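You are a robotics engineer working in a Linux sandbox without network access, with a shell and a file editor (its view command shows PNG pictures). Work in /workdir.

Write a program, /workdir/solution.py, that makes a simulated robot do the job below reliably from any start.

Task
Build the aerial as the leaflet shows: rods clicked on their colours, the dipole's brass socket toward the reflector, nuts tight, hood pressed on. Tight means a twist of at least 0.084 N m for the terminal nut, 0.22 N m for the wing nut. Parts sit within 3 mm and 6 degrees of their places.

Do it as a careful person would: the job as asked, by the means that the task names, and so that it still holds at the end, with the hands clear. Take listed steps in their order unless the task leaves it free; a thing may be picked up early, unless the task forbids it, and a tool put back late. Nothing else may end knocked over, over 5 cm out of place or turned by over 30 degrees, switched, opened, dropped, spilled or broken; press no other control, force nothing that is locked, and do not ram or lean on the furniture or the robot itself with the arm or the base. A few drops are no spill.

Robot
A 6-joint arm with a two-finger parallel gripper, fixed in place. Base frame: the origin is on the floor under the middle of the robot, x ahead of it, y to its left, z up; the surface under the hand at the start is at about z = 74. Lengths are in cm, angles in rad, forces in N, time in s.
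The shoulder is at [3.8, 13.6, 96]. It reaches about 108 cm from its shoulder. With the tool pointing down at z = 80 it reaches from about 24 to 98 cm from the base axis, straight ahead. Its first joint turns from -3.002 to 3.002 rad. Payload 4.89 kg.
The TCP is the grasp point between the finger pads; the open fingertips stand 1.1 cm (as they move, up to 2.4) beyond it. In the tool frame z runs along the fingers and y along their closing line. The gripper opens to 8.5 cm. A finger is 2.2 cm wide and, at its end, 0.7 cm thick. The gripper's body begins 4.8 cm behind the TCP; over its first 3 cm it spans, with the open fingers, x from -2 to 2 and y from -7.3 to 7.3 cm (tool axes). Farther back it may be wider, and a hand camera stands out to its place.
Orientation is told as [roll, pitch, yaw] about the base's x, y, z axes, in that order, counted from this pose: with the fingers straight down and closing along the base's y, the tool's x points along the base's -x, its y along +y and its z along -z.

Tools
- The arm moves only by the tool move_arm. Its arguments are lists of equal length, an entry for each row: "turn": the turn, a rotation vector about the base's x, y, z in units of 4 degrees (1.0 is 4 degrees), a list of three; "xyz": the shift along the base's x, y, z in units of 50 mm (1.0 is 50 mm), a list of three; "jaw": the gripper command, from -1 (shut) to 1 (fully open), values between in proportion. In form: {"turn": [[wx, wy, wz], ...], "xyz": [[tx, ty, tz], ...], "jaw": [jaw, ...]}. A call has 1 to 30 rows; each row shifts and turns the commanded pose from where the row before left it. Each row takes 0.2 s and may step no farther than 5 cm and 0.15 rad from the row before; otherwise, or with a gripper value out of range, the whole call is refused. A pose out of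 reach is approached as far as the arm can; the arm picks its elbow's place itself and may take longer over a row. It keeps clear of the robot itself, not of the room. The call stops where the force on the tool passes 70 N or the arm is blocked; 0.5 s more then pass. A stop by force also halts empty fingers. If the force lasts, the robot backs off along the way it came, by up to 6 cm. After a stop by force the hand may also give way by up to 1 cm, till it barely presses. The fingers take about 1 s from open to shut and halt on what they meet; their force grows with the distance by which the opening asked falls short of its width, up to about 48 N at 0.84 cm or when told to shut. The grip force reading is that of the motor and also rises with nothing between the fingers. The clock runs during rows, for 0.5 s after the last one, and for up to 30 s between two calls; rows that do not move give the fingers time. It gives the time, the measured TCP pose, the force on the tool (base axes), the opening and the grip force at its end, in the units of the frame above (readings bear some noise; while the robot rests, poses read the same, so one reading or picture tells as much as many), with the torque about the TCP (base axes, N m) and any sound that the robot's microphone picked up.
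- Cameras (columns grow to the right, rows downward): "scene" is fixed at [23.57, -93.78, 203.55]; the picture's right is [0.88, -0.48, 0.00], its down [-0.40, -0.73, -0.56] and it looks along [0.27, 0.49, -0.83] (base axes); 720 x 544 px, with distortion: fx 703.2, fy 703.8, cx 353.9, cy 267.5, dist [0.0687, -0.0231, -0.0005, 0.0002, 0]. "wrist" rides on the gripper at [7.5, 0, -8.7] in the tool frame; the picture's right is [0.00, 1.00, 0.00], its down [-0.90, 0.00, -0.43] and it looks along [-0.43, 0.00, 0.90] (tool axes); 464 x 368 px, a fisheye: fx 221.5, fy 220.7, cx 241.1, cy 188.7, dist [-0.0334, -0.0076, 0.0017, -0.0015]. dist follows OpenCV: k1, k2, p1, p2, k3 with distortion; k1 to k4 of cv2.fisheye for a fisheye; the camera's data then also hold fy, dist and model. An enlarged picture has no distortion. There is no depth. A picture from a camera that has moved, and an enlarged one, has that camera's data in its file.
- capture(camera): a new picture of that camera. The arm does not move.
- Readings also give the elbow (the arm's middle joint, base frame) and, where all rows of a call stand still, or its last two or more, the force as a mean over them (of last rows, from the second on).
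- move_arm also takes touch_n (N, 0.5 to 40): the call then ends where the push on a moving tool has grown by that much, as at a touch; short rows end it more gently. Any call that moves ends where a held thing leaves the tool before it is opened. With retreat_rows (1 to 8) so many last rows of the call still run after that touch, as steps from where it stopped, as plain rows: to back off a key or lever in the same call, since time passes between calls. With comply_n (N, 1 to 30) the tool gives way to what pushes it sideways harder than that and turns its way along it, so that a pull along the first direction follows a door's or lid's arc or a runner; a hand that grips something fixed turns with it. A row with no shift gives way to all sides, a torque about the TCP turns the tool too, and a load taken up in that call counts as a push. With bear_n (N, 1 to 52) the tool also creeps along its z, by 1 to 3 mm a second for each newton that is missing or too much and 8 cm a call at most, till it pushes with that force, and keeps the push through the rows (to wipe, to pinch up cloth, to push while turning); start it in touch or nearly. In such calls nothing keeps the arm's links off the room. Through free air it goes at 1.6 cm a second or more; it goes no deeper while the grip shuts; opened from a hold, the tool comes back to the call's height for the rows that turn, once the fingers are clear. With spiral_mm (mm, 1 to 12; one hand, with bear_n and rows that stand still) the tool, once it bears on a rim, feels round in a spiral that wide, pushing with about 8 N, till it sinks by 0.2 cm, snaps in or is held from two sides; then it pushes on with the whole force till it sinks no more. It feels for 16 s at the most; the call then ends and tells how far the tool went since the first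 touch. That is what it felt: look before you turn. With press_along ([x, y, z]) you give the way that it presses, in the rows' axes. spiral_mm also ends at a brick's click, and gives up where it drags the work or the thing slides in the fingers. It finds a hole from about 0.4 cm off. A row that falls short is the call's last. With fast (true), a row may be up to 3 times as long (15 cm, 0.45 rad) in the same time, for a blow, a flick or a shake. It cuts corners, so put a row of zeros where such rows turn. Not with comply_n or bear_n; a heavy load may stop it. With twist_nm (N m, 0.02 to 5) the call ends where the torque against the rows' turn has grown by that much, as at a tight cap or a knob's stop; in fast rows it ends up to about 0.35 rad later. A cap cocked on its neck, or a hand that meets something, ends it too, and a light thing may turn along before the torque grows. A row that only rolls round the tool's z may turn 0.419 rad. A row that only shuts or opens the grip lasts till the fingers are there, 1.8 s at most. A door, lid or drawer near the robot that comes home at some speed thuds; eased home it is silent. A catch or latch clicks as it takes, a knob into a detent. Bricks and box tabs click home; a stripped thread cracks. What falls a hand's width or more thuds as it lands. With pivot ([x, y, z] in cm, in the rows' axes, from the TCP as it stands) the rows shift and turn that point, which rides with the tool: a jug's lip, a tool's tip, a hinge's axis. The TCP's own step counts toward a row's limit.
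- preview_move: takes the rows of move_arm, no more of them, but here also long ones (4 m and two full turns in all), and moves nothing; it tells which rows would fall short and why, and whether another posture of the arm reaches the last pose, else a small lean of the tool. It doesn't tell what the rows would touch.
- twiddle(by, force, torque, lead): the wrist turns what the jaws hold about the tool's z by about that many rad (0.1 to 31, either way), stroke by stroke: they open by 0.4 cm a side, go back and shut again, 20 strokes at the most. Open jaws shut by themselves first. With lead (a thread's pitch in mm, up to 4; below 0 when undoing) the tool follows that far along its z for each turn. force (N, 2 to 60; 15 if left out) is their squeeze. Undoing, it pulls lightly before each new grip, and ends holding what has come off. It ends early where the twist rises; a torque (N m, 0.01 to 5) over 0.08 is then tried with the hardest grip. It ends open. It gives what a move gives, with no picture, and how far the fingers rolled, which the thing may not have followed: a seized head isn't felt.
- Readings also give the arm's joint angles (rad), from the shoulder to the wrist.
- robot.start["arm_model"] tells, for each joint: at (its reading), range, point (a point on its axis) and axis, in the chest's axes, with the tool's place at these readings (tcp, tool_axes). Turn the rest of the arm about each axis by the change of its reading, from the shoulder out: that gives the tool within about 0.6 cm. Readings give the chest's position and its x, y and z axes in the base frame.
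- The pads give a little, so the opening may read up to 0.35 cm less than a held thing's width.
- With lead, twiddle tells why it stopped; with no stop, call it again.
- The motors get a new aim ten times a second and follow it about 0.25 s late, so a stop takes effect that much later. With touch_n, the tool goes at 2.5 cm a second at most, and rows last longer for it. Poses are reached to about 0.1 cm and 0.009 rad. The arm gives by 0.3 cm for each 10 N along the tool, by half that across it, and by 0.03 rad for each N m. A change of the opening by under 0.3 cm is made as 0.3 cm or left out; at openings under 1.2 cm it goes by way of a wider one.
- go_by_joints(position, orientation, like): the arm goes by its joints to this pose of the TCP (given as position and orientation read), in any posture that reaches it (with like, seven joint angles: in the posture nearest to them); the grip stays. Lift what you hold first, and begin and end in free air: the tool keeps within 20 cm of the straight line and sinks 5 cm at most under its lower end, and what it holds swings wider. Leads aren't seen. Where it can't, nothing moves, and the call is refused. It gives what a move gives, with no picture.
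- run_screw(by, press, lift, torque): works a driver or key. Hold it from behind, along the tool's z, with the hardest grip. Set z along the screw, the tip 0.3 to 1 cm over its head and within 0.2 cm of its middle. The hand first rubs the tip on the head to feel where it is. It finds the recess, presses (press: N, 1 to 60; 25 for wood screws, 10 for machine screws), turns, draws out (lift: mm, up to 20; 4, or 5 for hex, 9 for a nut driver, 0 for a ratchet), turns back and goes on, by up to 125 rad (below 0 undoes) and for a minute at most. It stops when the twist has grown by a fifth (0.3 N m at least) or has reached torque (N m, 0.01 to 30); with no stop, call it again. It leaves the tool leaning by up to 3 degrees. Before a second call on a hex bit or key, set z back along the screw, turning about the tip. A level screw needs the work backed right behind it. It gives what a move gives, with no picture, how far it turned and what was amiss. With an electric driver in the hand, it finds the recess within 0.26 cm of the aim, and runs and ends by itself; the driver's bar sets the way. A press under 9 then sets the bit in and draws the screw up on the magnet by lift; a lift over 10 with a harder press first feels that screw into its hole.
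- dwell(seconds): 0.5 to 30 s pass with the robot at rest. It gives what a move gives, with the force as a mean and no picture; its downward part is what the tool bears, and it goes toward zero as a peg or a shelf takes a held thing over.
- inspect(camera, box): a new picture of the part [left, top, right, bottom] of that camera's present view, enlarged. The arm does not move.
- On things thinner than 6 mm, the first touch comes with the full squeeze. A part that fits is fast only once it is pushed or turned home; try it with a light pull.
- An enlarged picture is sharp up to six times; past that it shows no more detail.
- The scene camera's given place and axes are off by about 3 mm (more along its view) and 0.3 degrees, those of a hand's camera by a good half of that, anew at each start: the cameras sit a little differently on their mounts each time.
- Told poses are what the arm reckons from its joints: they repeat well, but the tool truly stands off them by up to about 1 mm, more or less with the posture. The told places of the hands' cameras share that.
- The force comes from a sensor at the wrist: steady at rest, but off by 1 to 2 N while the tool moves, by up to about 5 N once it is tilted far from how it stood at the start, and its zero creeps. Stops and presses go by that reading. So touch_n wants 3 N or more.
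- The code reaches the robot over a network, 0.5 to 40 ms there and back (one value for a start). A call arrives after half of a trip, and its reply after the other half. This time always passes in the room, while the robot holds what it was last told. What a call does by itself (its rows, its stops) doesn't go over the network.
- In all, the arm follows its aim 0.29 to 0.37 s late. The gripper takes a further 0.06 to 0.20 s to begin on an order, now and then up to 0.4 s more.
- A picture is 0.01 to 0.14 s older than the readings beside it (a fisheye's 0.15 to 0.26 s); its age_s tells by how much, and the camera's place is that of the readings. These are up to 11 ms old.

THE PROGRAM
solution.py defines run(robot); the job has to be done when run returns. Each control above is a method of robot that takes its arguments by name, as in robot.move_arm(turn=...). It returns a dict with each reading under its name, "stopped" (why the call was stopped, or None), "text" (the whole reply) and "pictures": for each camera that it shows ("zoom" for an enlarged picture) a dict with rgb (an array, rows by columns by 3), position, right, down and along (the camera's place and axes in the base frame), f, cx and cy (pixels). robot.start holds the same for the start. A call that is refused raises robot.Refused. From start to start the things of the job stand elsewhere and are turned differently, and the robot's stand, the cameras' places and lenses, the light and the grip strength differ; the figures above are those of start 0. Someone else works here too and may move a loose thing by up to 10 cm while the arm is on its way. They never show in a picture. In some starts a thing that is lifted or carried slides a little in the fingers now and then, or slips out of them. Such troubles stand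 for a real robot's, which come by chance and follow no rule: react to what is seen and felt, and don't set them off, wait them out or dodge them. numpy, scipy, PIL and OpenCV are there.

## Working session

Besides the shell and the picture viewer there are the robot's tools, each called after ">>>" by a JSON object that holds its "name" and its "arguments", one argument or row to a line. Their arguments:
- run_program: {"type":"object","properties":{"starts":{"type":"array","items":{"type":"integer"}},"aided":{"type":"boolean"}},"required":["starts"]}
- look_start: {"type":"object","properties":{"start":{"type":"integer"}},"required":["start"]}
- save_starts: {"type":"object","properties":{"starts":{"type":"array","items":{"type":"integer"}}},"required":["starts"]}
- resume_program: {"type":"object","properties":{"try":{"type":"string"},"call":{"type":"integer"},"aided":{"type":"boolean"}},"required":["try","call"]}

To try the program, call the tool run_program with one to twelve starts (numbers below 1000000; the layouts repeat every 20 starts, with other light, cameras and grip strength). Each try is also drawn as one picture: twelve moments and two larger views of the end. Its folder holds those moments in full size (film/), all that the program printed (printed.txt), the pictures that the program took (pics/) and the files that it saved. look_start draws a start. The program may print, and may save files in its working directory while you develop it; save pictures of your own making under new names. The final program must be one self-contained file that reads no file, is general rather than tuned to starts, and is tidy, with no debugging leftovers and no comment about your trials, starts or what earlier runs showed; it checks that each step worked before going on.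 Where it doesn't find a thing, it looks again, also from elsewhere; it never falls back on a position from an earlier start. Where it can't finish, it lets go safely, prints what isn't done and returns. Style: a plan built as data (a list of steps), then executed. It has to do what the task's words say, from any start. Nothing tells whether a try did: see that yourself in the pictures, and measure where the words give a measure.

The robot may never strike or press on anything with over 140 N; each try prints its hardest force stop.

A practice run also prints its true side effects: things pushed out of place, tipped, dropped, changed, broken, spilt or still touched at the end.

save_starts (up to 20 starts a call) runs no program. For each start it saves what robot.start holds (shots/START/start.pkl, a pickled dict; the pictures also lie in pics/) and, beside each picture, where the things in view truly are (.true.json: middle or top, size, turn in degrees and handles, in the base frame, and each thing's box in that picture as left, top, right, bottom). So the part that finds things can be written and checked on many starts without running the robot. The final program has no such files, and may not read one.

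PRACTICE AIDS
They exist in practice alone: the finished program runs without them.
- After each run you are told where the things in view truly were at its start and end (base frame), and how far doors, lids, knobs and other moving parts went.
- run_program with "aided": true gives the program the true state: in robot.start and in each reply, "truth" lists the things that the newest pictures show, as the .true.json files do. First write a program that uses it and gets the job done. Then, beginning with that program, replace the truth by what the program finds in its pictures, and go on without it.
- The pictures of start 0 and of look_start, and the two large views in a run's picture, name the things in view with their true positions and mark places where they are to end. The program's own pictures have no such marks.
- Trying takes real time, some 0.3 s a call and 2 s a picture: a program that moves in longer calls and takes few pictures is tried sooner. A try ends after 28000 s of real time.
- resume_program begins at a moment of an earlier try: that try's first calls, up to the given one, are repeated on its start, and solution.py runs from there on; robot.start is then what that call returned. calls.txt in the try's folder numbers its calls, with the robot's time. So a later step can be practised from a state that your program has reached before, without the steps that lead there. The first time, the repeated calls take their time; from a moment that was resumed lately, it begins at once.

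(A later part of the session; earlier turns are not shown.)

```bash
cd /workdir && cat src/65_planning.py
```

```text
# ---------------------------------------------------------------- grips and moves

Pinch = namedtuple("Pinch", "frame half cost skew", defaults=[0.0])
Grips = namedtuple("Grips", "tool width cost")
Move = namedtuple("Move", "hold width way_in way_out target rough", defaults=[False])

PAD = 1.1
SPARE = 1.0
DROP = 0.15
LEAST_TIPS = {"nut": 0.72}
SWEEPS = 6000


def flat_pinch(axis, xs, ys, zs, cost=0.0):
    """A block of a thing that the pads may squeeze along an axis."""
    spans, axes = np.array([xs, ys, zs], float), rot(swing_onto(Y, axis))
    return [Pinch(pose(spans.mean(1), axes), np.abs((spans[:, 1] - spans[:, 0]) / 2 @ axes), cost)]


def tube_pinches(x, z, ys, ways, cost):
    """Ways to squeeze a tube that runs along y, on either side of the thing's middle."""
    return [Pinch(pose((x, s * np.mean(ys), z), rot(angle * Y) @ rot(np.pi / 2 * Z)), np.array([np.ptp(ys) / 2, 0.3, 0.05]), cost)
            for s in both(1) for angle in np.arange(ways) * np.pi / ways]


def pinches_of(kind):
    if kind.endswith("rod"):
        return (flat_pinch(X, both(1.0), both(1.1), (0.1, 1.65)) + flat_pinch(Y, both(0.85), both(1.26), (-1.05, 1.65))
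                + flat_pinch(Z, both(0.85), both(1.1), (-1.2, 1.8), 0.3) + tube_pinches(0, 1.2, (1.5, 6.2), 2, 0.8))
    return {
        "reflector": flat_pinch(X, both(0.9), both(11.8), (0.05, 0.75)) + flat_pinch(Z, both(0.85), both(11.8), (0, 0.8), 0.3)
        + flat_pinch(Y, both(0.8), both(1.26), (-1.1, -0.1), 0.3),
        "wing nut": flat_pinch(Y, both(0.2), both(0.69), (0.05, 0.75)) + flat_pinch(X, both(1.85), both(0.18), (1.2, 1.3), 0.3)
        + [flat_pinch(Z, both(0.05), both(0.15), (0, 1.66), 0.5)[0]._replace(skew=0.7)],
        "dipole": flat_pinch(X, both(2.1), both(3.5), (0.1, 1.45)) + flat_pinch(Y, both(1.9), both(3.7), (0.1, 1.45), 0.4)
        + [p for ys in ((-9, -4), (4, 9)) for p in flat_pinch(X, both(1.8), ys, (0.85, 0.95), 0.3)]
        + [p for x in both(1.5) for p in tube_pinches(x, 0.9, (4, 9), 6, 0.8)],
        "balun": flat_pinch(X, both(0.9), both(0.45), (0.3, 1.1)) + flat_pinch(Y, both(0.7), both(0.65), (0.3, 1.1))
        + flat_pinch(X, both(1.2), both(2.8), (0, 0.16), 1.0) + flat_pinch(Y, both(1.1), both(2.9), (0, 0.16), 1.0),
        "nut": flat_pinch(Y, both(0.15), both(0.66), (0.05, 1.65)) + flat_pinch(Z, both(0.45), both(0.45), (0, 1.7), 0.6),
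        "hood": flat_pinch(X, both(2.1), both(3.6), (0.9, 2.8)) + flat_pinch(Y, both(2.0), both(3.7), (0.9, 2.8), 0.3)
        + flat_pinch(Z, both(2.0), both(3.6), (0, 2.9), 0.8),
    }[kind]


def pinch_grips(shape, pinch):
    """Grips on a pinch from all round its axis. Dear are those that cover little of it, leave no margin or lie off the middle."""
    width = 2 * pinch.half[1]
    patch = np.array([(x, 0, z) for x in spread(pinch.half[0], 0.2 if pinch.half[0] > 0.3 else 0.1) for z in spread(pinch.half[2], 0.1)])
    body = carry(inv(pinch.frame), np.concatenate([shape.outline, shape.skin[:, :3]]))
    beside = body[np.abs(np.abs(body[:, 1]) - width / 2 - 1.0) < 0.92]
    tools, covers, costs = [], [], []
    for axes in rot(np.radians(np.arange(0, 360, 5.0))[:, None] * Y):
        (x, _, z), (bx, _, bz) = (patch @ axes).T, (beside @ axes).T
        skew_x, _, skew_z = np.abs(pinch.skew * axes[0])
        sides = np.linspace(-1, 1, 11 if pinch.cost > 0.7 else 31) * (x.max() + 0.9)
        ends = z.min() + skew_z + np.arange(0.2, min(np.ptp(z) + 0.9, 3), 0.2 if x.max() > 2 else 0.1)
        side, end = np.array(list(itertools.product(sides, ends))).T[..., None]
        inside = np.minimum(PAD - skew_x - np.abs(x - side), end - skew_z - z)
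        depth, covered = inside.max(-1), np.clip(inside / 0.45, 0, 1)
        leeway = np.maximum(np.abs(bx - side) - PAD, bz - end).min(-1, initial=1)
        free = (leeway > 0.2) & (depth > 0.19)
        middles = carry(pinch.frame, covered @ patch / np.maximum(covered.sum(-1, keepdims=True), 1e-6))[free]
        tools.append((pinch.frame @ pose(np.c_[side, 0 * side, end - fingertip(width)] @ axes.T, axes))[free])
        covers.append(covered.sum(-1)[free])
        risk = sum(0.1 / (np.minimum(margin[free], 0.6) - 0.12) - 0.2 for margin in (depth, leeway))
        costs.append(0.08 * np.linalg.norm(middles - shape.middle, axis=-1) + risk)
    tools, covers, costs = map(np.concatenate, (tools, covers, costs))
    shares = np.minimum(covers / np.minimum(covers.max(), 110), 1)
    keep = shares > 0.025
    tools = np.concatenate([tools[keep], tools[keep] @ pose(axes=rot(np.pi * Z))])
    return Grips(tools, np.full(len(tools), width), np.tile(pinch.cost + costs[keep] - 0.6 * np.log(shares[keep]), 2))


@functools.cache
def grips_of(kind):
    """All grips on a kind of thing, with the tool's pose in the thing's frame."""
    return Grips(*map(np.concatenate, zip(*(pinch_grips(SHAPES[kind], pinch) for pinch in pinches_of(kind)))))


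def rough_grips(thing):
    """Tool poses that shut on a small thing or an end of it from any side, leaving it to turn as it will; and these grips."""
    body = carry(thing.pose, thing.shape.outline) - thing.middle()
    choices = itertools.product(spread(np.pi, np.pi / 12), spread(1.25, 0.12), spread(thing.shape.radius, 0.25), (0.2, 0.45))
    yaw, lean, side, lift = np.array(list(choices)).T
    axes = rot(yaw[:, None] * Z) @ TOOL_DOWN @ rot(lean[:, None] * Y)
    depths = (body[:, 2].min() + lift + PAD * np.abs(axes[:, 2, 0]) - side * axes[:, 2, 0]) / axes[:, 2, 2]
    x, y, z = np.moveaxis(body @ axes, -1, 0)
    inside = np.minimum(PAD - np.abs(x - side[:, None]), np.minimum(depths[:, None] - z, z + 3 - depths[:, None]))
    low, high = y.min(1, where=inside > -0.2, initial=9), y.max(1, where=inside > -0.2, initial=-9)
    widths = np.ceil(4 * (high - low)) / 4
    tools = pose(thing.middle(), axes) @ pose(np.c_[side, (high + low) / 2, depths - fingertip(1.0)])
    costs = 0.7 * np.abs(side) + 0.1 * widths + 0.4 * np.maximum(-depths, 0) + 4 * tightness(inside.max(1) - 0.3, 0.1) + lean_cost(tools)
    keep = np.isfinite(costs)
    keep[keep] = headroom(tools[keep], widths[keep]) > 0
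    return tools[keep], Grips(inv(thing.pose) @ tools[keep], widths[keep], costs[keep])


def twins(kind, T):
    """The poses in which a thing is the same as in T."""
    count = {"nut": 12, "dipole": 1}.get(kind, 2)
    return T @ pose(axes=rot(np.arange(count)[:, None] * 2 * np.pi / count * Z))


def spare(width):
    """The opening with which the fingers go round a thing of this width."""
    return min(width + SPARE, FULL_OPENING)


def tightness(gaps, least):
    """A cost that grows as a gap shrinks, and has no bound below the least."""
    return np.where(gaps < least, np.inf, 0.12 / np.maximum(gaps, least))


def by_width(widths, function):
    """Gathers function(which, width) over the sets of grips that have the same width."""
    result = np.zeros(len(widths))
    for width in np.unique(widths):
        result[widths == width] = function(widths == width, width)
    return result


def headroom(tools, widths):
    """How far hands stay above the bench, open or shut."""
    def lowest_ball(which, width):
        balls = np.concatenate([hand_balls(width), hand_balls(spare(width))])
        balls = balls[ConvexHull(balls[:, :3] * (1 + 0.05 * balls[:, 3:])).vertices]
        return (tools[which, 2, :3] @ balls[:, :3].T - balls[:, 3]).min(-1) + tools[which, 2, 3] - BENCH_Z
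    return by_width(widths, lowest_ball)


def lean_cost(tools):
    upright = -tools[:, 2, 2]
    return np.where(upright > 0.35, 0.4 * (1 - upright) + 3 * np.maximum(0.6 - upright, 0), np.inf)


def bench_cost(T, grips):
    """The cost of the hand's lean and of its nearness to the bench, for each grip on a thing in a pose."""
    costs = lean_cost(T[:3, :3] @ grips.tool[:, :3, :3])
    some = np.isfinite(costs)
    costs[some] += 0.3 * tightness(headroom(T @ grips.tool[some], grips.width[some]) + 0.1, 0.08)
    return costs


@functools.cache
def landings_of(kind):
    """The axes with which a thing may be let go on the bench. The wing nut and the reflector may be left to tip into a rest."""
    tipping = {"wing nut": np.outer([0, 0.5, -0.5, 1.9, -1.9, 2.09, -2.09, np.pi], X),
               "reflector": np.outer([0, 0.48, -0.48, np.pi / 2, -np.pi / 2, np.pi], Y)}
    return rot(tipping[kind]) if kind in tipping else rests_of(kind)


def landing_cost(kind, landing, grips):
    return bench_cost(laid(SHAPES[kind], np.zeros(3), landings_of(kind)[landing], DROP), grips)


@functools.cache
def righting_grips(kind, landing):
    """The best grips that right a thing after a landing, on the bench or in its seat: one for each side that the camera may be on."""
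    grips, rest = grips_of(kind), max(rests_of(kind), key=lambda axes: axes[2] @ landings_of(kind)[landing][2])
    lying, ups = laid(SHAPES[kind], np.zeros(3), rest), landings_of(kind)[:, 2, 2]
    onward = [landing_cost(kind, i, grips) for i in np.flatnonzero(ups > min(ups[landing] + 0.45, 0.8))]
    costs = grips.cost + bench_cost(lying, grips) + np.min(onward + [1.5 + lean_cost(grips.tool)], 0)
    sides = (lying[:3, :3] @ grips.tool[:, :3, 0].T)[::2].sum(0) > 0
    best = [np.flatnonzero(sides == side)[costs[sides == side].argmin()] for side in (False, True)]
    return [(grips.tool[i], grips.width[i], costs[i]) for i in best if np.isfinite(costs[i])]


class Planner:
    """Chooses how to grip a thing, how to get it out, and where to put it down if it can't go straight to its seat."""

    def __init__(self, room):
        self.room, self.misses, self.dead_ends = room, [], []
        self.dice = np.random.default_rng(2)

    def reach_cost(self, tools):
        """The cost of the arm's posture at each tool pose and a little above it."""
        angles, slack, _ = self.room.linkage.solve(tools)
        slack = np.minimum(slack, self.room.linkage.solve(shifted(tools, 5 * Z))[1])
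        costs = 0.02 * angles[:, 5] ** 2 + 0.3 * (1 - np.sin(angles[:, 4])) + 4 * np.maximum(0.3 - slack, 0)
        return np.where(slack > 0.17, costs, np.inf)

    def pick_cost(self, tools):
        """The cost of the arm's posture, and more where a grip has failed before."""
        return self.reach_cost(tools) + sum(0.8 * (stride(tools, T) < 5) for T in self.misses)

    def room_cost(self, tools, widths, thing):
        """The cost of the gaps that open hands and the arm keep at these tool poses."""
        skip = (thing,)
        gaps = by_width(widths, lambda which, width: np.minimum(
            self.room.hand_gap(tools[which], spare(width), skip, bench=False),
            self.room.hand_gap(tools[which], width, skip, bench=False)))
        return tightness(gaps, 0.13) + tightness(self.room.arm_gap(tools) - 1.0, 0.2)

    def shortlist(self, costs, count):
        """The cheapest entries and a sample of the dearer ones."""
        finite = np.flatnonzero(np.isfinite(costs))
        return finite[np.argsort(costs[finite] - 0.25 * self.dice.gumbel(size=len(finite)))[:count]]

    def reachable(self, thing):
        """The grips that the arm can bring to a thing without touching the bench, with the thing's pose for each."""
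        grips = grips_of(thing.kind)
        poses = twins(thing.kind, thing.pose)[:6 if thing.kind == "nut" else 1]
        costs = np.array([grips.cost + bench_cost(T, grips) for T in poses])
        which, index = np.nonzero(np.isfinite(costs))
        tools = poses[which] @ grips.tool[index]
        return tools, Grips(grips.tool[index], grips.width[index], costs[which, index] + self.pick_cost(tools))

    def ways_out(self, thing, count=700):
        """Lists of poses that get a thing clear, so that it can rise freely after the last; short ones come first."""
        T, dice, found = thing.pose, self.dice, []
        ways = [[shifted(T, 3 * unit(Z + d))] for d in [0 * Z, *0.6 * ring(1, 9, 12)]]
        if gap(T, self.room.seat_of(thing))[0] < 1:
            return ways[:1]
        for length in np.linspace(1, 20 ** 0.5, count) ** 2:
            lifted = shifted(T, dice.uniform(0.55, 1.8) * Z)
            direction = rot(dice.choice([0, np.pi, *dice.uniform(-np.pi, np.pi, 4)]) * Z) @ unit(T[:3, 1] * [1, 1, 0])
            yaw = dice.choice([0, dice.uniform(-1, 1)]) * min(length / 5, 0.9)
            ways.append([lifted, shifted(turned(lifted, yaw * Z, thing.middle()), length * direction)])
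        for way in ways:
            poses = self.along(T, way, 10)
            gaps = self.room.clearance(carry(poses, thing.shape.outline), 0.0, (thing,))
            if (gaps >= np.clip(0.15 * stride(poses, T) - 0.3, min(gaps[0], 0) - 0.1, 0.4)).all():
                found.append(way)
            if len(found) >= 14:
                break
        return found

    @staticmethod
    def along(start, way, rise):
        """Closely spaced poses from a start along a way, and straight up from its end."""
        stops = [start, *way, shifted(way[-1], rise * Z)]
        return np.concatenate([start[None]] + [line(a, b, 0.7, 0.06) for a, b in zip(stops, stops[1:])])

    def clear_way(self, tool, opening, ways, skip):
        """The first of these lists of tool poses that the hand can follow and rise from; None if none."""
        for way in ways:
            tools = self.along(tool, way, 3)
            gaps = np.minimum(self.room.hand_gap(tools, opening, skip), self.room.arm_gap(tools) - 0.8)
            least, aloft = np.clip(gaps[0] - 0.3, 0.02, 0.25), shifted(way[-1], np.arange(4, 11)[:, None] * Z)
            if gaps[1:].min() >= least and self.room.hand_gap(aloft, opening, skip).min() >= least:
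                return way
        return None

    def way_in(self, tool, width):
        """Where the open hand starts from to get to a grip, or goes to when it leaves it."""
        ways = [[shifted(tool, length * unit(share * Z - (1 - share) * tool[:3, 2]))]
                for length in (3.5, 7, 12) for share in (0, 0.5, 1)]
        return self.clear_way(tool, spare(width), ways, ())

    def complete(self, thing, tools, grips, target_for, limit=np.inf):
        """The cheapest of these grips for which there are ways in and out and a target."""
        some = self.shortlist(np.where(grips.cost < limit, grips.cost, np.inf), 1500)
        if not len(some):
            return None
        costs = grips.cost[some] + self.room_cost(tools[some], grips.width[some], thing)
        costs[costs > limit] = np.inf
        ranked = [i for i in np.r_[np.argsort(costs)[:8], self.shortlist(costs, 50)] if np.isfinite(costs[i])]
        ways = self.ways_out(thing) if ranked else []
        for i in some[ranked] if ways else []:
            load, width = Load(thing, inv(grips.tool[i])), grips.width[i]
            way_in = self.way_in(tools[i], width)
            carried = (way @ inv(thing.pose) @ tools[i] for way in ways)
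            way_out = None if way_in is None else self.clear_way(tools[i], width, carried, (thing,))
            target = None if way_out is None else target_for(load, width, way_out[-1])
            if target is not None:
                return Move(load.hold, width, [way_in[0], tools[i]], list(way_out), target)
        return None

    def to_seat(self, thing, seat, lenient):
        """A move that takes a thing to its seat, in an upright hand near its middle unless lenient; None if there is none."""
        tools, grips = self.reachable(thing)
        offsets, turned_on = np.hypot(*grips.tool[:, :2, 3].T), thing.kind.endswith("nut")
        plain = (grips.tool[:, 2, 2] < -0.9999) & (offsets < (0.25 if turned_on else 3.0))
        costs = np.where(plain, 0, 1.5 + lean_cost(grips.tool) if lenient and not turned_on else np.inf)
        grips = grips._replace(cost=grips.cost + costs + offsets * (4 if turned_on else 0.15))
        suited = grips.tool[:, 2, 3] - fingertip(grips.width) > LEAST_TIPS.get(thing.kind, -9)
        keep = self.shortlist(np.where(suited, grips.cost, np.inf), 60 if thing.kind == "nut" else 400)
        tools, grips = tools[keep], Grips(*(column[keep] for column in grips))
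        if not len(keep):
            return None
        seats = twins(thing.kind, seat)
        costs = np.array([self.reach_cost(T @ grips.tool) + self.room_cost(T @ grips.tool, grips.width, thing) for T in seats])

        def best_seat(load, width, start):
            i = np.abs(grips.tool - inv(load.hold)).sum((1, 2)).argmin()
            T = seats[costs[:, i].argmin()]
            return T if self.room.route(start, shifted(T @ grips.tool[i], 3 * Z), width, load) is not None else None
        return self.complete(thing, tools, grips._replace(cost=grips.cost + costs.min(0)), best_seat)

    def to_bench(self, thing, limit=np.inf):
        """A move that puts a thing on a bare spot, as nearly upright as a grip within the limit of cost allows; else None."""
        tools, grips = self.reachable(thing)
        self.dead_ends.append((thing, thing.pose))
        ups = landings_of(thing.kind)[:, 2, 2]
        all_costs = np.array([grips.cost + landing_cost(thing.kind, i, grips) for i in range(len(ups))])
        for landing in np.argsort(all_costs.min(1, initial=9) - 2 * ups - 20 * np.digitize(ups, (-0.8, 0.8))):
            costs = all_costs[landing]
            spots = functools.cache(lambda: self.spots(thing, landing))
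            move = self.complete(thing, tools, grips._replace(cost=costs), lambda *held: self.best_spot(*spots(), *held), limit)
            if move is not None:
                return move
        return self.to_bench(thing) if limit < np.inf else None

    def anyhow(self, thing):
        """A move that gets a thing out in a rough grip; None if there is none."""
        tools, grips = rough_grips(thing)
        costs = grips.cost + self.pick_cost(tools) + self.room_cost(tools, 0.3 * grips.width, thing)
        move = self.complete(thing, tools, grips._replace(cost=costs), lambda *held: thing.pose)
        return move and move._replace(rough=True)

    def spot_for(self, load, tool, width):
        """A bare spot for what the hand holds, with the landing that is nearest to how it hangs; None if there is none."""
        load.thing.pose = tool @ load.hold
        landing = np.argmax(landings_of(load.thing.kind)[:, 2] @ load.thing.pose[2, :3])
        return self.best_spot(*self.spots(load.thing, landing), load, width, tool)

    def spots(self, thing, landing):
        """Poses on the bench for a landing, and their costs: cheap is what is roomy, near by, new and handy for the next grip."""
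        room, base, shape = self.room, self.room.linkage.base, thing.shape
        places = carry(room.bench.pose, [(x, y, 0) for x in spread(BENCH_HALF[0], 3) for y in spread(BENCH_HALF[1], 3)])
        radii = np.linalg.norm((places - base)[:, :2], axis=1)
        places = places[(radii > 34) & (radii < 90) & (room.inland(places) > 7)]
        axes = rot(spread(np.pi, np.pi / 6)[:, None] * Z) @ landings_of(thing.kind)[landing]
        poses = laid(shape, np.repeat(places, len(axes), 0), np.tile(axes, (len(places), 1, 1)))
        marks = carry(poses, shape.middle + np.linspace(-1, 1, 9)[:, None] * shape.high[1] * Y).reshape(-1, 3)
        free = np.min([t.distance(marks, 12) for t in room.others(thing)] + [room.off_site(marks), room.inland(marks)], 0)
        free = free.reshape(-1, 9).min(-1) - np.linalg.norm((shape.high - shape.low)[::2]) / 2
        middles = at(poses, shape.middle)
        costs = 20 * tightness(free, 0.7) + 0.012 * np.linalg.norm(middles - thing.middle(), axis=1)
        costs += np.square((np.linalg.norm((middles - base)[:, :2], axis=1) - 56) / 35)
        for earlier in [twins(thing.kind, T) for which, T in self.dead_ends if which is thing]:
            costs += 4 * (stride(poses, earlier[:, None]).min(0) < 16)
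        some = self.shortlist(costs, 700)
        poses, costs = poses[some], costs[some]
        onward = [cost + self.reach_cost(poses @ tool) + 6 * self.room_cost(poses @ tool, np.full(len(some), width), thing)
                  for tool, width, cost in righting_grips(thing.kind, landing) if len(some)]
        return poses, costs + (np.minimum(np.min(onward, 0), 9) if onward else 0)

    def best_spot(self, poses, costs, load, width, start):
        tools = poses @ inv(load.hold)
        costs = costs + self.reach_cost(tools)
        some = self.shortlist(costs, 150)
        if not len(some):
            return None
        costs = costs[some] + 6 * self.room_cost(tools[some], np.full(len(some), width), load.thing)
        for i in some[np.argsort(costs)[:min(np.isfinite(costs).sum(), 4)]]:
            if self.room.route(start, shifted(tools[i], 2 * Z), width, load) is not None:
                return poses[i]
        return None

    def to_open(self, thing):
        """Tool poses between which the shut fingers, set on top of a thing, drag it into the open; None if there are none."""
        room, skip = self.room, (thing,)
        skin = carry(thing.pose, thing.shape.skin[:, :3])
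        top = skin[skin[:, 2] > skin[:, 2].max() - 0.05].mean(0)
        starts = pose(top + fingertip(0) * Z, rot(spread(np.pi, np.pi / 6)[:, None] * Z) @ TOOL_DOWN)
        steps, outline = 3 * ring(1, 9, 24), carry(thing.pose, thing.shape.outline)
        gaps = room.clearance(outline + np.linspace(0, steps, 7)[..., None, :], 0.0, skip, bench=False)
        gains = np.where((gaps.min(0) > gaps[0] - 0.1) & (room.inland(top + steps) > 5), gaps[-1] - gaps[0], 0)
        for step in steps[np.argsort(-gains)[:np.sum(gains > 0.5)]]:
            paths = shifted(starts, np.linspace(0 * step, step, 4)[:, None])
            costs = self.reach_cost(starts) + tightness(room.hand_gap(paths, 0, skip).min(0), 0.15) + tightness(room.arm_gap(starts), 1.2)
            if np.isfinite(costs.min()):
                return paths[[0, -1], costs.argmin()]
        return None

    def by_the_end(self, rod):
        """A move that takes a rod as near to one of its ends as may be; None if there is none."""
        tools, grips = self.reachable(rod)
        costs = grips.cost + 3 * lean_cost(tools) - 0.5 * np.abs(at(grips.tool, 1.5 * Z)[:, 1])
        return self.complete(rod, tools, grips._replace(cost=costs), lambda *held: rod.pose)

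    def sweep(self, thing, rod, move):
        """Three poses of a rod taken by a move, in which its far end slips behind a thing and sweeps it into the open; or None."""
        room, shape, skip, load, width = self.room, rod.shape, (thing, rod), Load(rod, move.hold), move.width
        along = load.hold[:3, 1] * np.sign(load.hold[:3, 1] @ load.hold[:3, 3])
        across = unit(np.cross(Z, along))
        tip = pose(at(load.hold, 1.2 * Z) + shape.high[1] * along, np.c_[across, along, np.cross(across, along)])
        outline = carry(thing.pose, thing.shape.outline)
        foot = np.r_[thing.middle()[:2], outline[:, 2].min()]
        ranges = np.array([both(np.pi), (0, 0.3), both(0.5), (3, 12), (0.3, 2.5), (0.55, 1.2)])
        yaw, pitch, roll, length, overlap, height = self.dice.uniform(*ranges.T, (SWEEPS, 6)).T[..., None]
        axes = rot(yaw * Z) @ rot(-pitch * X)
        ways = axes[..., 0] * self.dice.choice(both(1), (SWEEPS, 1))
        behind = foot + ways * ((ways @ (outline - foot).T).min(-1, keepdims=True) - 0.7)
        tools = pose(behind + overlap * axes[..., 1] + height * Z, axes @ rot(roll * Y)) @ inv(tip)
        above = foot + length * ways + BOOM_TOP * Z
        free = np.min([t.distance(above, 6) for t in room.others(*skip)] + [room.inland(above) - 8], 0)

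        def roomy(path):
            return (room.clearance(carry(path @ load.hold, shape.outline), 0.0, skip).min() > 0.15
                    and np.minimum(room.hand_gap(path, width, skip), room.arm_gap(path)).min() > 0.4)

        for i in self.shortlist(np.where(free > 1, (height - 0.8 * overlap + 0.1 * length)[:, 0] - free, np.inf), SWEEPS):
            gaps = room.clearance(outline + np.linspace(0, length[i], 13)[:, None] * ways[i], 0.0, skip, bench=False)
            stops = shifted(tools[i], [length[i] * ways[i], 0 * Z, -9 * axes[i, :, 1]])
            if (gaps.min() > min(gaps[0], 0) - 0.1 and roomy(stops) and roomy(self.along(stops[0], stops[1:], 8))
                    and room.route(move.way_out[-1], shifted(stops[-1], Z), width, load) is not None):
                return stops[::-1] @ load.hold
        return None

    def in_the_way(self, thing):
        """A loose part whose removal would let a thing be moved; None if there is none."""
        near = [t for t in self.room.others(thing) if not t.built and t.kind not in FLAT]
        outline = carry(thing.pose, thing.shape.outline)
        near = sorted((t for t in near if t.distance(outline, 9).min() < 8), key=lambda t: t.distance(outline, 9).min())[:3]
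        for group in [[t] for t in near] + [near] * (len(near) > 1):
            rest = copy.copy(self.room)
            rest.things = {name: t for name, t in self.room.things.items() if t not in group}
            if Planner(rest).to_bench(thing) is not None:
                return group[0]
        return None
```

```bash
cd /workdir && grep -n "wing nut" runs/079_start1035/log.txt | head -20; grep -n "force\|74" runs/079_start1035/log.txt | head; cat dev/t79.py; timeout 100 python3 dev/t79.py | tail -40
```

```text
2:  60 study wing nut True [43.5 -54.6 74.7] tilt 89 lift 0.00 
24: 155 study wing nut True [43.5 -54.6 74.7] tilt 90 lift 0.01 
32: 192 study wing nut False [47.3 -56.8 74.7] tilt 120 lift 0.00 
33: 201 study wing nut True [47.3 -56.8 74.7] tilt 89 lift -0.00 
34: 201 pick wing nut w1.66 lean 16/18 hold [0.18 0.00 2.33] out [-0.0 0.0 3.0] to [43.0 -60.8 74.9] tilt 108
36: 208 SETBACK the fingers did not close on the wing nut as they should op [2.64, 0.8, 2.64, 2.64]
37: 217 study wing nut True [47.4 -56.4 74.7] tilt 90 lift 0.01 
38: 217 pick wing nut w1.66 lean 16/18 hold [-0.18 -0.00 2.33] out [0.0 -0.0 3.0] to [44.3 -60.4 74.9] tilt 108
40: 225   in_hand wing nut near [-0.14 0.04 -0.00][-0.0 0.0 -0.0] 0.63 far [-0.15 0.04 -0.00][-0.0 0.5 -0.0] 0.64 
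42: 238 study wing nut True [43.8 -61.1 74.6] tilt 119 lift 0.00 
43: 238 pick wing nut w3.70 lean 44/46 hold [-0.41 -0.00 2.22] out [0.0 -0.0 3.0] to [40.4 -63.9 74.3] tilt 28
45: 247   in_hand wing nut near [-0.08 -0.02 -0.00][0.0 -0.0 -0.0] 0.61 far [-0.10 -0.03 0.02][0.0 -0.9 -0.0] 0.69 
47: 261 study wing nut True [40.7 -64.2 74.8] tilt 0 lift -0.00 
48: 261 pick wing nut w3.70 lean 0/0 hold [0.00 0.00 2.10] out [0.0 -0.0 3.0] to [51.4 7.8 80.8] tilt 0
50: 269   in_hand wing nut near [0.02 -0.02 0.00][0.0 -0.0 -0.0] 0.56 far [-0.05 -0.01 0.11][-0.0 0.1 -0.0] 0.55 
52: 272   brought wing nut [-0.02 0.00 0.58]
54: 283   stroke wing nut [0.19 0.14 -0.02] [-0.4 0.0 0.2] 0 [0.00 0.00 0.00] side [0 0 1 3 0]
55: 288   stroke wing nut [0.06 0.05 -0.07] [-0.3 -0.1 -0.3] 0 [0.00 0.00 0.00] side [0 0 0 0 0]
56: 293   stroke wing nut [0.06 0.03 -0.01] [-0.5 0.0 -0.5] 0 [0.00 0.00 0.00] side [0 0 0 1 0]
57: 298   stroke wing nut [0.06 0.02 -0.05] [-0.4 0.2 -0.2] 0 [0.00 0.00 0.00] side [1 0 0 0 0]
2:  60 study wing nut True [43.5 -54.6 74.7] tilt 89 lift 0.00 
3:  69 study first nut True [55.0 -61.8 74.6] tilt 90 lift 0.00 
4:  78 study second nut True [63.4 -59.2 74.6] tilt 89 lift 0.00 
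24: 155 study wing nut True [43.5 -54.6 74.7] tilt 90 lift 0.01 
26: 164 pick red rod w0.60 lean 0/0 hold [5.74 0.00 1.14] out [-2.6 -0.3 1.3] to [32.8 20.1 75.8] tilt 179
32: 192 study wing nut False [47.3 -56.8 74.7] tilt 120 lift 0.00 
33: 201 study wing nut True [47.3 -56.8 74.7] tilt 89 lift -0.00 
34: 201 pick wing nut w1.66 lean 16/18 hold [0.18 0.00 2.33] out [-0.0 0.0 3.0] to [43.0 -60.8 74.9] tilt 108
35: 206     move_arm {} 3 p [46.71 -56.52 77.19] F [-3.2 2.8 5.8] M [0.09 -0.02 0.04] op 0.8 stopped in row 1: the force on the tool passed its limit at 74 N (the readings are from after the stop) 
37: 217 study wing nut True [47.4 -56.4 74.7] tilt 90 lift 0.01 
# outcome of picks by kind and width
import glob,re,collections
C=collections.defaultdict(collections.Counter)
for f in sorted(glob.glob('/workdir/runs/0[5-9]*/log.txt')):
    L=open(f).read().split('\n')
    for i,l in enumerate(L):
        m=re.search(r'pick (.*?) w(\S+)',l)
        if not m: continue
        k=m[1].replace('first ','').replace('second ',''); k='rod' if k.endswith('rod') else k; out='ok'
        for x in L[i+1:i+14]:
            if 'DROPPING' in x or ' study ' in x or 'brought' in x or 'MISAIM' in x: break
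            if 'passed its limit' in x: C[k,m[2]]['FORCE']+=1
            s=re.search(r'SETBACK (.*) op',x)
            if s: out=s[1].replace(m[1],'').replace('the ','')[:28].strip(); break
        C[k,m[2]][out]+=1
for k,v in sorted(C.items()): print(k,dict(v))
('balun', '1.30') {'ok': 1}
('balun', '1.80') {'ok': 39}
('dipole', '4.20') {'ok': 48, 'has moved': 2, 'fingers did not close on  as': 1, 'does not go onto its seat': 12}
('dipole', '7.40') {'ok': 6, 'there is no free way': 1}
('hood', '4.20') {'ok': 36, 'slipped out of fingers': 1}
('hood', '7.40') {'ok': 3}
('nut', '1.32') {'ok': 189, 'slipped out of fingers': 8, 'there is no free way': 1}
('nut', '1.50') {'ok': 1, 'fingers did not close on  as': 1}
('nut', '1.70') {'ok': 10, 'fingers met something on the': 3}
('nut', '2.25') {'ok': 1, 'fingers did not close on  as': 1}
('reflector', '0.80') {'ok': 39, "won't stand up": 6, 'slipped out of fingers': 1}
('reflector', '1.80') {'ok': 63, 'fingers did not close on  as': 5, 'FORCE': 1, 'slipped out of fingers': 5, 'fingers met something on the': 1}
('reflector', '2.52') {'ok': 9, 'has moved': 1}
('rod', '0.60') {'ok': 24, 'there is no free way': 2, 'slipped out of fingers': 1}
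('rod', '2.00') {'ok': 172, 'slipped out of fingers': 3, 'does not go onto its seat': 3}
('rod', '2.52') {'ok': 236, 'arm does not reach there': 1, 'slipped out of fingers': 11, 'has moved': 3, 'fingers did not close on  as': 1}
('rod', '3.00') {'ok': 27, 'has moved': 1}
('wing nut', '1.00') {'slipped out of fingers': 1}
('wing nut', '1.38') {'ok': 2}
('wing nut', '1.66') {'ok': 6, 'fingers did not close on  as': 9, 'FORCE': 1}
('wing nut', '1.75') {'ok': 1}
('wing nut', '2.00') {'ok': 2}
('wing nut', '2.50') {'has turned in fingers': 1, 'ok': 1}
('wing nut', '3.00') {'ok': 1, 'FORCE': 1, 'fingers did not close on  as': 1, 'there is no free way': 6}
('wing nut', '3.25') {'slipped out of fingers': 1}
('wing nut', '3.50') {'has turned in fingers': 1, 'ok': 1}
('wing nut', '3.64') {'ok': 2, 'fingers did not close on  as': 8, 'fingers met something on the': 4}
('wing nut', '3.70') {'ok': 127, 'fingers did not close on  as': 2, 'slipped out of fingers': 6, 'has moved': 2}
('wing nut', '3.75') {'has turned in fingers': 1}
```

```bash
cd /workdir && grep -h -o "passed its limit at [0-9]* N" runs/0[4-9]*/log.txt | sort | uniq -c; grep -B3 "passed its limit" runs/0[5-9]*/log.txt | cut -c1-200 | tail -40; grep -A4 "pick wing nut w1.66" runs/0[5-9]*/log.txt | grep "pick\|SETBACK\|gripped" | cut -c1-170
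```

```text
      2 passed its limit at 70 N
      1 passed its limit at 74 N
runs/050_start103/log.txt- 223 SETBACK the fingers did not close on the reflector as they should op [2.76, 0.92, 2.8, 2.8]
runs/050_start103/log.txt- 232 study reflector True [56.3 -14.5 75.1] tilt 7 lift 0.00 ERR [-1.22 -0.14 0.21] tilt 7/90
runs/050_start103/log.txt- 232 pick reflector w1.80 lean 7/0 hold [-2.52 -0.00 2.33] out [0.0 -0.0 3.0] to [81.2 37.7 80.0] tilt 0
runs/050_start103/log.txt: 237     move_arm {} 3 p [57.04 -17.09 77.54] F [-0.7 0.0 0.5] M [0.00 -0.11 -0.02] op 1.55 stopped in row 1: the force on the tool passed its limit at 70 N (the readings are
--
runs/068_start1001/log.txt- 157 study wing nut True [27.9 40.2 74.7] tilt 90 lift 0.00 
runs/068_start1001/log.txt- 157 put_aside wing nut [-8.7 -3.3 0.7]
runs/068_start1001/log.txt- 157 pick wing nut w3.00 lean 47/47 hold [-0.50 -0.05 2.37] out [-1.5 1.8 1.5] to [28.6 40.6 74.7] tilt 90
runs/068_start1001/log.txt: 162     move_arm {} 3 p [26.53 40.81 77.22] F [-1.5 -0.6 -2.1] M [0.00 -0.20 0.09] op 0.0 stopped in row 3: the force on the tool passed its limit at 70 N (the readings are
--
runs/079_start1035/log.txt- 192 study wing nut False [47.3 -56.8 74.7] tilt 120 lift 0.00 
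runs/079_start1035/log.txt- 201 study wing nut True [47.3 -56.8 74.7] tilt 89 lift -0.00 
runs/079_start1035/log.txt- 201 pick wing nut w1.66 lean 16/18 hold [0.18 0.00 2.33] out [-0.0 0.0 3.0] to [43.0 -60.8 74.9] tilt 108
runs/079_start1035/log.txt: 206     move_arm {} 3 p [46.71 -56.52 77.19] F [-3.2 2.8 5.8] M [0.09 -0.02 0.04] op 0.8 stopped in row 1: the force on the tool passed its limit at 74 N (the readings are 
runs/052_start105/log.txt: 264 pick wing nut w1.66 lean 11/5 hold [-0.00 0.00 2.07] out [0.0 0.0 3.0] to [54.3 17.4 74.7] tilt 89
runs/052_start105/log.txt- 270   gripped 1.73
runs/052_start105/log.txt: 286 pick wing nut w1.66 lean 11/5 hold [-0.00 0.00 2.07] out [0.0 0.0 3.0] to [54.3 17.4 74.7] tilt 89
runs/052_start105/log.txt- 292   gripped 1.73
runs/052_start105/log.txt: 317 pick wing nut w1.66 lean 11/5 hold [-0.00 0.00 2.07] out [0.0 -0.0 3.0] to [54.3 17.4 74.7] tilt 89
runs/052_start105/log.txt- 323   gripped 1.73
runs/052_start105/log.txt: 348 pick wing nut w1.66 lean 11/5 hold [-0.00 0.00 2.07] out [-0.0 0.0 3.0] to [54.3 17.4 74.7] tilt 89
runs/052_start105/log.txt- 354   gripped 1.73
runs/054_start108/log.txt: 177 pick wing nut w1.66 lean 16/18 hold [0.00 0.00 2.33] out [0.0 -0.0 3.0] to [40.3 -35.4 74.9] tilt 108
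runs/054_start108/log.txt- 184 SETBACK the fingers did not close on the wing nut as they should op [2.65, 0.81, 2.68, 2.68]
runs/054_start108/log.txt- 193 pick wing nut w3.70 lean 0/11 hold [1.13 0.00 1.79] out [0.0 0.0 3.0] to [40.3 -35.4 74.9] tilt 108
runs/059_start110/log.txt: 281 pick wing nut w1.66 lean 16/18 hold [-0.18 -0.00 2.33] out [0.0 0.0 3.0] to [39.5 -33.4 74.9] tilt 108
runs/059_start110/log.txt- 288 SETBACK the fingers did not close on the wing nut as they should op [2.68, 0.79, 2.68, 2.68]
runs/059_start110/log.txt- 297 pick wing nut w3.70 lean 50/41 hold [-0.43 -0.00 2.25] out [0.0 -0.0 3.0] to [39.0 -33.6 74.3] tilt 28
runs/059_start110/log.txt- 303   gripped 3.72
runs/065_start1008/log.txt: 174 pick wing nut w1.66 lean 16/18 hold [-0.18 0.00 2.33] out [0.0 0.0 3.0] to [42.1 -35.2 74.9] tilt 108
runs/065_start1008/log.txt- 181 SETBACK the fingers did not close on the wing nut as they should op [2.64, 0.8, 2.68, 2.68]
runs/065_start1008/log.txt- 190 pick wing nut w3.70 lean 50/41 hold [-0.43 -0.00 2.25] out [-0.0 0.0 3.0] to [41.5 -35.9 74.3] tilt 28
runs/065_start1008/log.txt- 196   gripped 3.68
runs/066_start1012/log.txt: 215 pick wing nut w1.66 lean 16/18 hold [0.18 0.00 2.33] out [0.0 -0.0 3.0] to [70.9 -27.4 74.9] tilt 108
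runs/066_start1012/log.txt- 222 SETBACK the fingers did not close on the wing nut as they should op [2.64, 0.81, 2.67, 2.67]
runs/066_start1012/log.txt- 231 pick wing nut w3.70 lean 44/46 hold [-0.41 -0.00 2.22] out [0.0 -0.0 3.0] to [71.5 -27.6 74.3] tilt 28
runs/066_start1012/log.txt- 237   gripped 3.72
runs/066_start1015/log.txt: 172 pick wing nut w1.66 lean 16/18 hold [-0.18 -0.00 2.33] out [0.0 0.0 3.0] to [41.4 -60.4 74.9] tilt 108
runs/066_start1015/log.txt- 179 SETBACK the fingers did not close on the wing nut as they should op [2.64, 0.8, 2.68, 2.68]
runs/066_start1015/log.txt- 188 pick wing nut w3.70 lean 0/11 hold [1.07 -0.00 1.79] out [0.0 -0.0 3.0] to [40.0 -60.8 74.9] tilt 108
runs/066_start1015/log.txt- 194   gripped 3.72
runs/068_start1001/log.txt: 195 pick wing nut w1.66 lean 16/18 hold [0.18 -0.00 2.33] out [0.0 0.0 3.0] to [-9.8 56.6 74.9] tilt 108
runs/068_start1001/log.txt- 201   gripped 1.71
runs/069_start1002/log.txt: 283 pick wing nut w1.66 lean 16/18 hold [-0.18 0.00 2.33] out [-0.0 0.0 3.0] to [44.1 -4.8 74.9] tilt 108
runs/069_start1002/log.txt- 290 SETBACK the fingers did not close on the wing nut as they should op [2.64, 0.8, 2.68, 2.68]
runs/069_start1002/log.txt: 299 pick wing nut w1.66 lean 16/18 hold [0.18 -0.00 2.33] out [0.0 -0.0 3.0] to [44.3 -4.4 74.9] tilt 108
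runs/069_start1002/log.txt- 306 SETBACK the fingers did not close on the wing nut as they should op [2.68, 0.84, 2.68, 2.68]
runs/069_start1002/log.txt- 315 pick wing nut w3.70 lean 0/11 hold [-1.07 -0.00 1.79] out [0.0 -0.0 3.0] to [45.1 -4.2 74.9] tilt 108
runs/078_start1029/log.txt: 334 pick wing nut w1.66 lean 16/18 hold [0.18 0.00 2.33] out [0.0 -0.0 3.0] to [52.1 19.8 74.9] tilt 108
runs/078_start1029/log.txt- 341 SETBACK the fingers did not close on the wing nut as they should op [2.68, 0.8, 2.68, 2.68]
runs/078_start1029/log.txt- 350 pick wing nut w3.70 lean 55/36 hold [-0.45 -0.00 2.18] out [0.0 0.0 3.0] to [52.5 19.9 74.3] tilt 28
runs/078_start1029/log.txt- 356   gripped 3.72
runs/079_start1035/log.txt: 201 pick wing nut w1.66 lean 16/18 hold [0.18 0.00 2.33] out [-0.0 0.0 3.0] to [43.0 -60.8 74.9] tilt 108
runs/079_start1035/log.txt- 208 SETBACK the fingers did not close on the wing nut as they should op [2.64, 0.8, 2.64, 2.64]
runs/079_start1035/log.txt: 217 pick wing nut w1.66 lean 16/18 hold [-0.18 -0.00 2.33] out [0.0 -0.0 3.0] to [44.3 -60.4 74.9] tilt 108
runs/079_start1035/log.txt- 223   gripped 1.73
```

```bash
cd /workdir && cat dev/t69.py; cat dev/t72.py; cat dev/t45.py; cat dev/ed.py
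```

```text
# parts dropped round the jig: share without any plan. t69.py name count [layout states]
exec(open('/workdir/dev/lib.py').read())
np.set_printoptions(precision=2,suppress=True,linewidth=200)
name,count=sys.argv[1],int(sys.argv[2]); dice=np.random.default_rng(int(os.environ.get('S',0)))
F=['runs/062_start100%d/state_00.txt'%k for k in range(6)]; order=list(SEATS); out=[]
for k in range(count):
    room=state_room(F[k%6]); room.linkage.__dict__.update(state_of(F[k%6])['link']); J=room.things['jig'].pose
    for n in order:
        x=room.things[n]; x.built=order.index(n)<order.index(name); x.pose=room.seat_of(x) if x.built else None
    t=room.things[name]; sh=t.shape; sx=SEATS[name][0]
    while True:
        R=rot(dice.uniform(-4,4)*Z)@dice.choice(rests_of(t.kind)); p=np.array([np.clip(sx+dice.normal(0,7),-13,33),dice.uniform(-6,6),0]); on=-7.45<p[0]<23.95 and abs(p[1])<3.5
        T=laid(sh,at(J,p),R,.62*on)
        if room.clearance(carry(T,sh.outline),0.,(t,),bench=False)>0: break
    t.pose=T; P=Planner(room); t0=time.time(); m=P.to_bench(t,FAIR_COST)
    r='drag' if m is None and P.to_open(t) is not None else 'NONE' if m is None else 'rough' if m.rough else 'exact'; out.append(r)
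    if r!='exact': print(k,r,'at',p[:2],'tilt %d'%tilt_of(T),'x',(inv(J)@T)[:3,0],'z',(inv(J)@T)[:3,2],*((m.width,'lean %d'%lean(m.way_in[1]),at(m.hold,sh.middle)) if m else ()),'%.0fs'%(time.time()-t0),flush=True)
print(name,{r:out.count(r) for r in set(out)})
# rake coverage for nuts under the aerial. t72.py name count
exec(open('/workdir/dev/lib.py').read())
np.set_printoptions(precision=1,suppress=True,linewidth=200)
name,count=sys.argv[1],int(sys.argv[2]); dice=np.random.default_rng(int(os.environ.get('S',0)))
F=sorted(glob.glob('runs/06[256]_start10*/state_03.txt')); order=list(SEATS); out=[]
for k in range(count):
    f=F[k%len(F)]; room=state_room(f); room.linkage.__dict__.update(state_of(f)['link']); J=room.things['jig'].pose
    for n in order:
        x=room.things[n]; x.built=order.index(n)<order.index(name)
        if x.built: x.pose=room.seat_of(x)
    t=room.things[name]; sh=t.shape
    while True:
        R=rot(dice.uniform(-4,4)*Z)@dice.choice(rests_of(t.kind)); p=np.array([dice.uniform(-9,-5.5 if name=='wing nut' else 4),dice.uniform(-6,6),0]); on=-7.45<p[0]<23.95 and abs(p[1])<3.5
        T=laid(sh,at(J,p),R,.62*on)
        if room.clearance(carry(T,sh.outline),0.,(t,),bench=False)>0: break
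    t.pose=T; P=Planner(room); t0=time.time(); r=None
    for rod in [x for x in room.others(t) if x.kind.endswith('rod') and not x.built]:
        m=P.by_the_end(rod); s=m and P.sweep(t,rod,m)
        if s is not None: r=rod.name; break
    out.append(r)
    print(k,f[9:18],'at',p[:2],r,*(('w%.1f'%m.width,'y %.1f'%inv(m.hold)[1,3],'lean %d'%lean(s[1]@inv(m.hold)),'hand',(inv(J)@s[1]@inv(m.hold))[:3,3],'to',(p+(s[2]-s[1])[:3,3]@J[:3,:3])[:2]) if r else ()),'%.0fs'%(time.time()-t0),flush=True)
print(name,{r:out.count(r) for r in set(out)})
# every stable rest of every kind, alone in the open: how many moves till it can go to its seat
exec(open('/workdir/dev/lib.py').read())
np.set_printoptions(precision=2,suppress=True,linewidth=200)
room=state_room('runs/042_start74/state_03.txt')
for n,t in room.things.items():
    if n not in('jig','leaflet'): t.pose=None
dice=np.random.default_rng(0)
for name in sys.argv[1:]:
    t=room.things[name]; sh=t.shape; pts=np.concatenate([sh.hull,sh.skin[:,:3]]); H=ConvexHull(pts); com=sh.skin[:,:3].mean(0)
    ups=[]
    for s,eq in zip(H.simplices,H.equations):
        n=eq[:3]; foot=com-n*(n@com+eq[3]); A=pts[s]; w=np.linalg.lstsq(np.r_[A.T,np.ones((1,3))],np.r_[foot,1],rcond=None)[0]
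        u=-n; key=np.array([abs(u[0]),abs(u[1]),u[2]])
        if (w>-.05).all() and not any(np.linalg.norm(key-k)<.06 for k in ups): ups.append(key)
    if name=='wing nut': ups+=[np.array([np.sin(a),np.cos(a),0]) for a in (0,.08,.15,.22,.29)]
    for u in ups:
        res=[]
        for place in ([80,5,0],[45,5,0],[95,20,0]):
            t.pose=laid(sh,np.array(place,float),rot(dice.uniform(-3,3)*Z)@rot(swing_onto(u,Z) if u[2]>-.9999 else np.pi*X)); P=Planner(room); s=''
            for k in range(5):
                if P.to_seat(t,room.seat_of(t),k>1) is not None: s+='S'; break
                m=P.to_bench(t,FAIR_COST+.5*k)
                if m is None: s+='X'; break
                s+='%d>'%tilt_of(m.target); rest=max(rests_of(t.kind),key=lambda a:a[2]@m.target[2,:3]); t.pose=laid(sh,at(m.target,sh.middle),rot(swing_onto(m.target[:3,:3]@rest[2],Z))@m.target[:3,:3])
            res.append(s)
        print(name,'up',u,'tilt %d'%np.degrees(np.arccos(u[2])),res,flush=True)
    t.pose=None
import glob
def sub(old,new,count=1):
    hits=[f for f in sorted(glob.glob('/workdir/src/*.py')) if old in open(f).read()]
    assert len(hits)==1,(hits,old)
    s=open(hits[0]).read(); assert s.count(old)==count,(s.count(old),old)
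    open(hits[0],'w').write(s.replace(old,new))
def between(start,end,new):
    hits=[f for f in sorted(glob.glob('/workdir/src/*.py')) if start in open(f).read()]
    assert len(hits)==1,(hits,start)
    s=open(hits[0]).read(); i=s.index(start); j=len(s) if end is None else s.index(end,i+1)
    open(hits[0],'w').write(s[:i]+new+s[j:])
```

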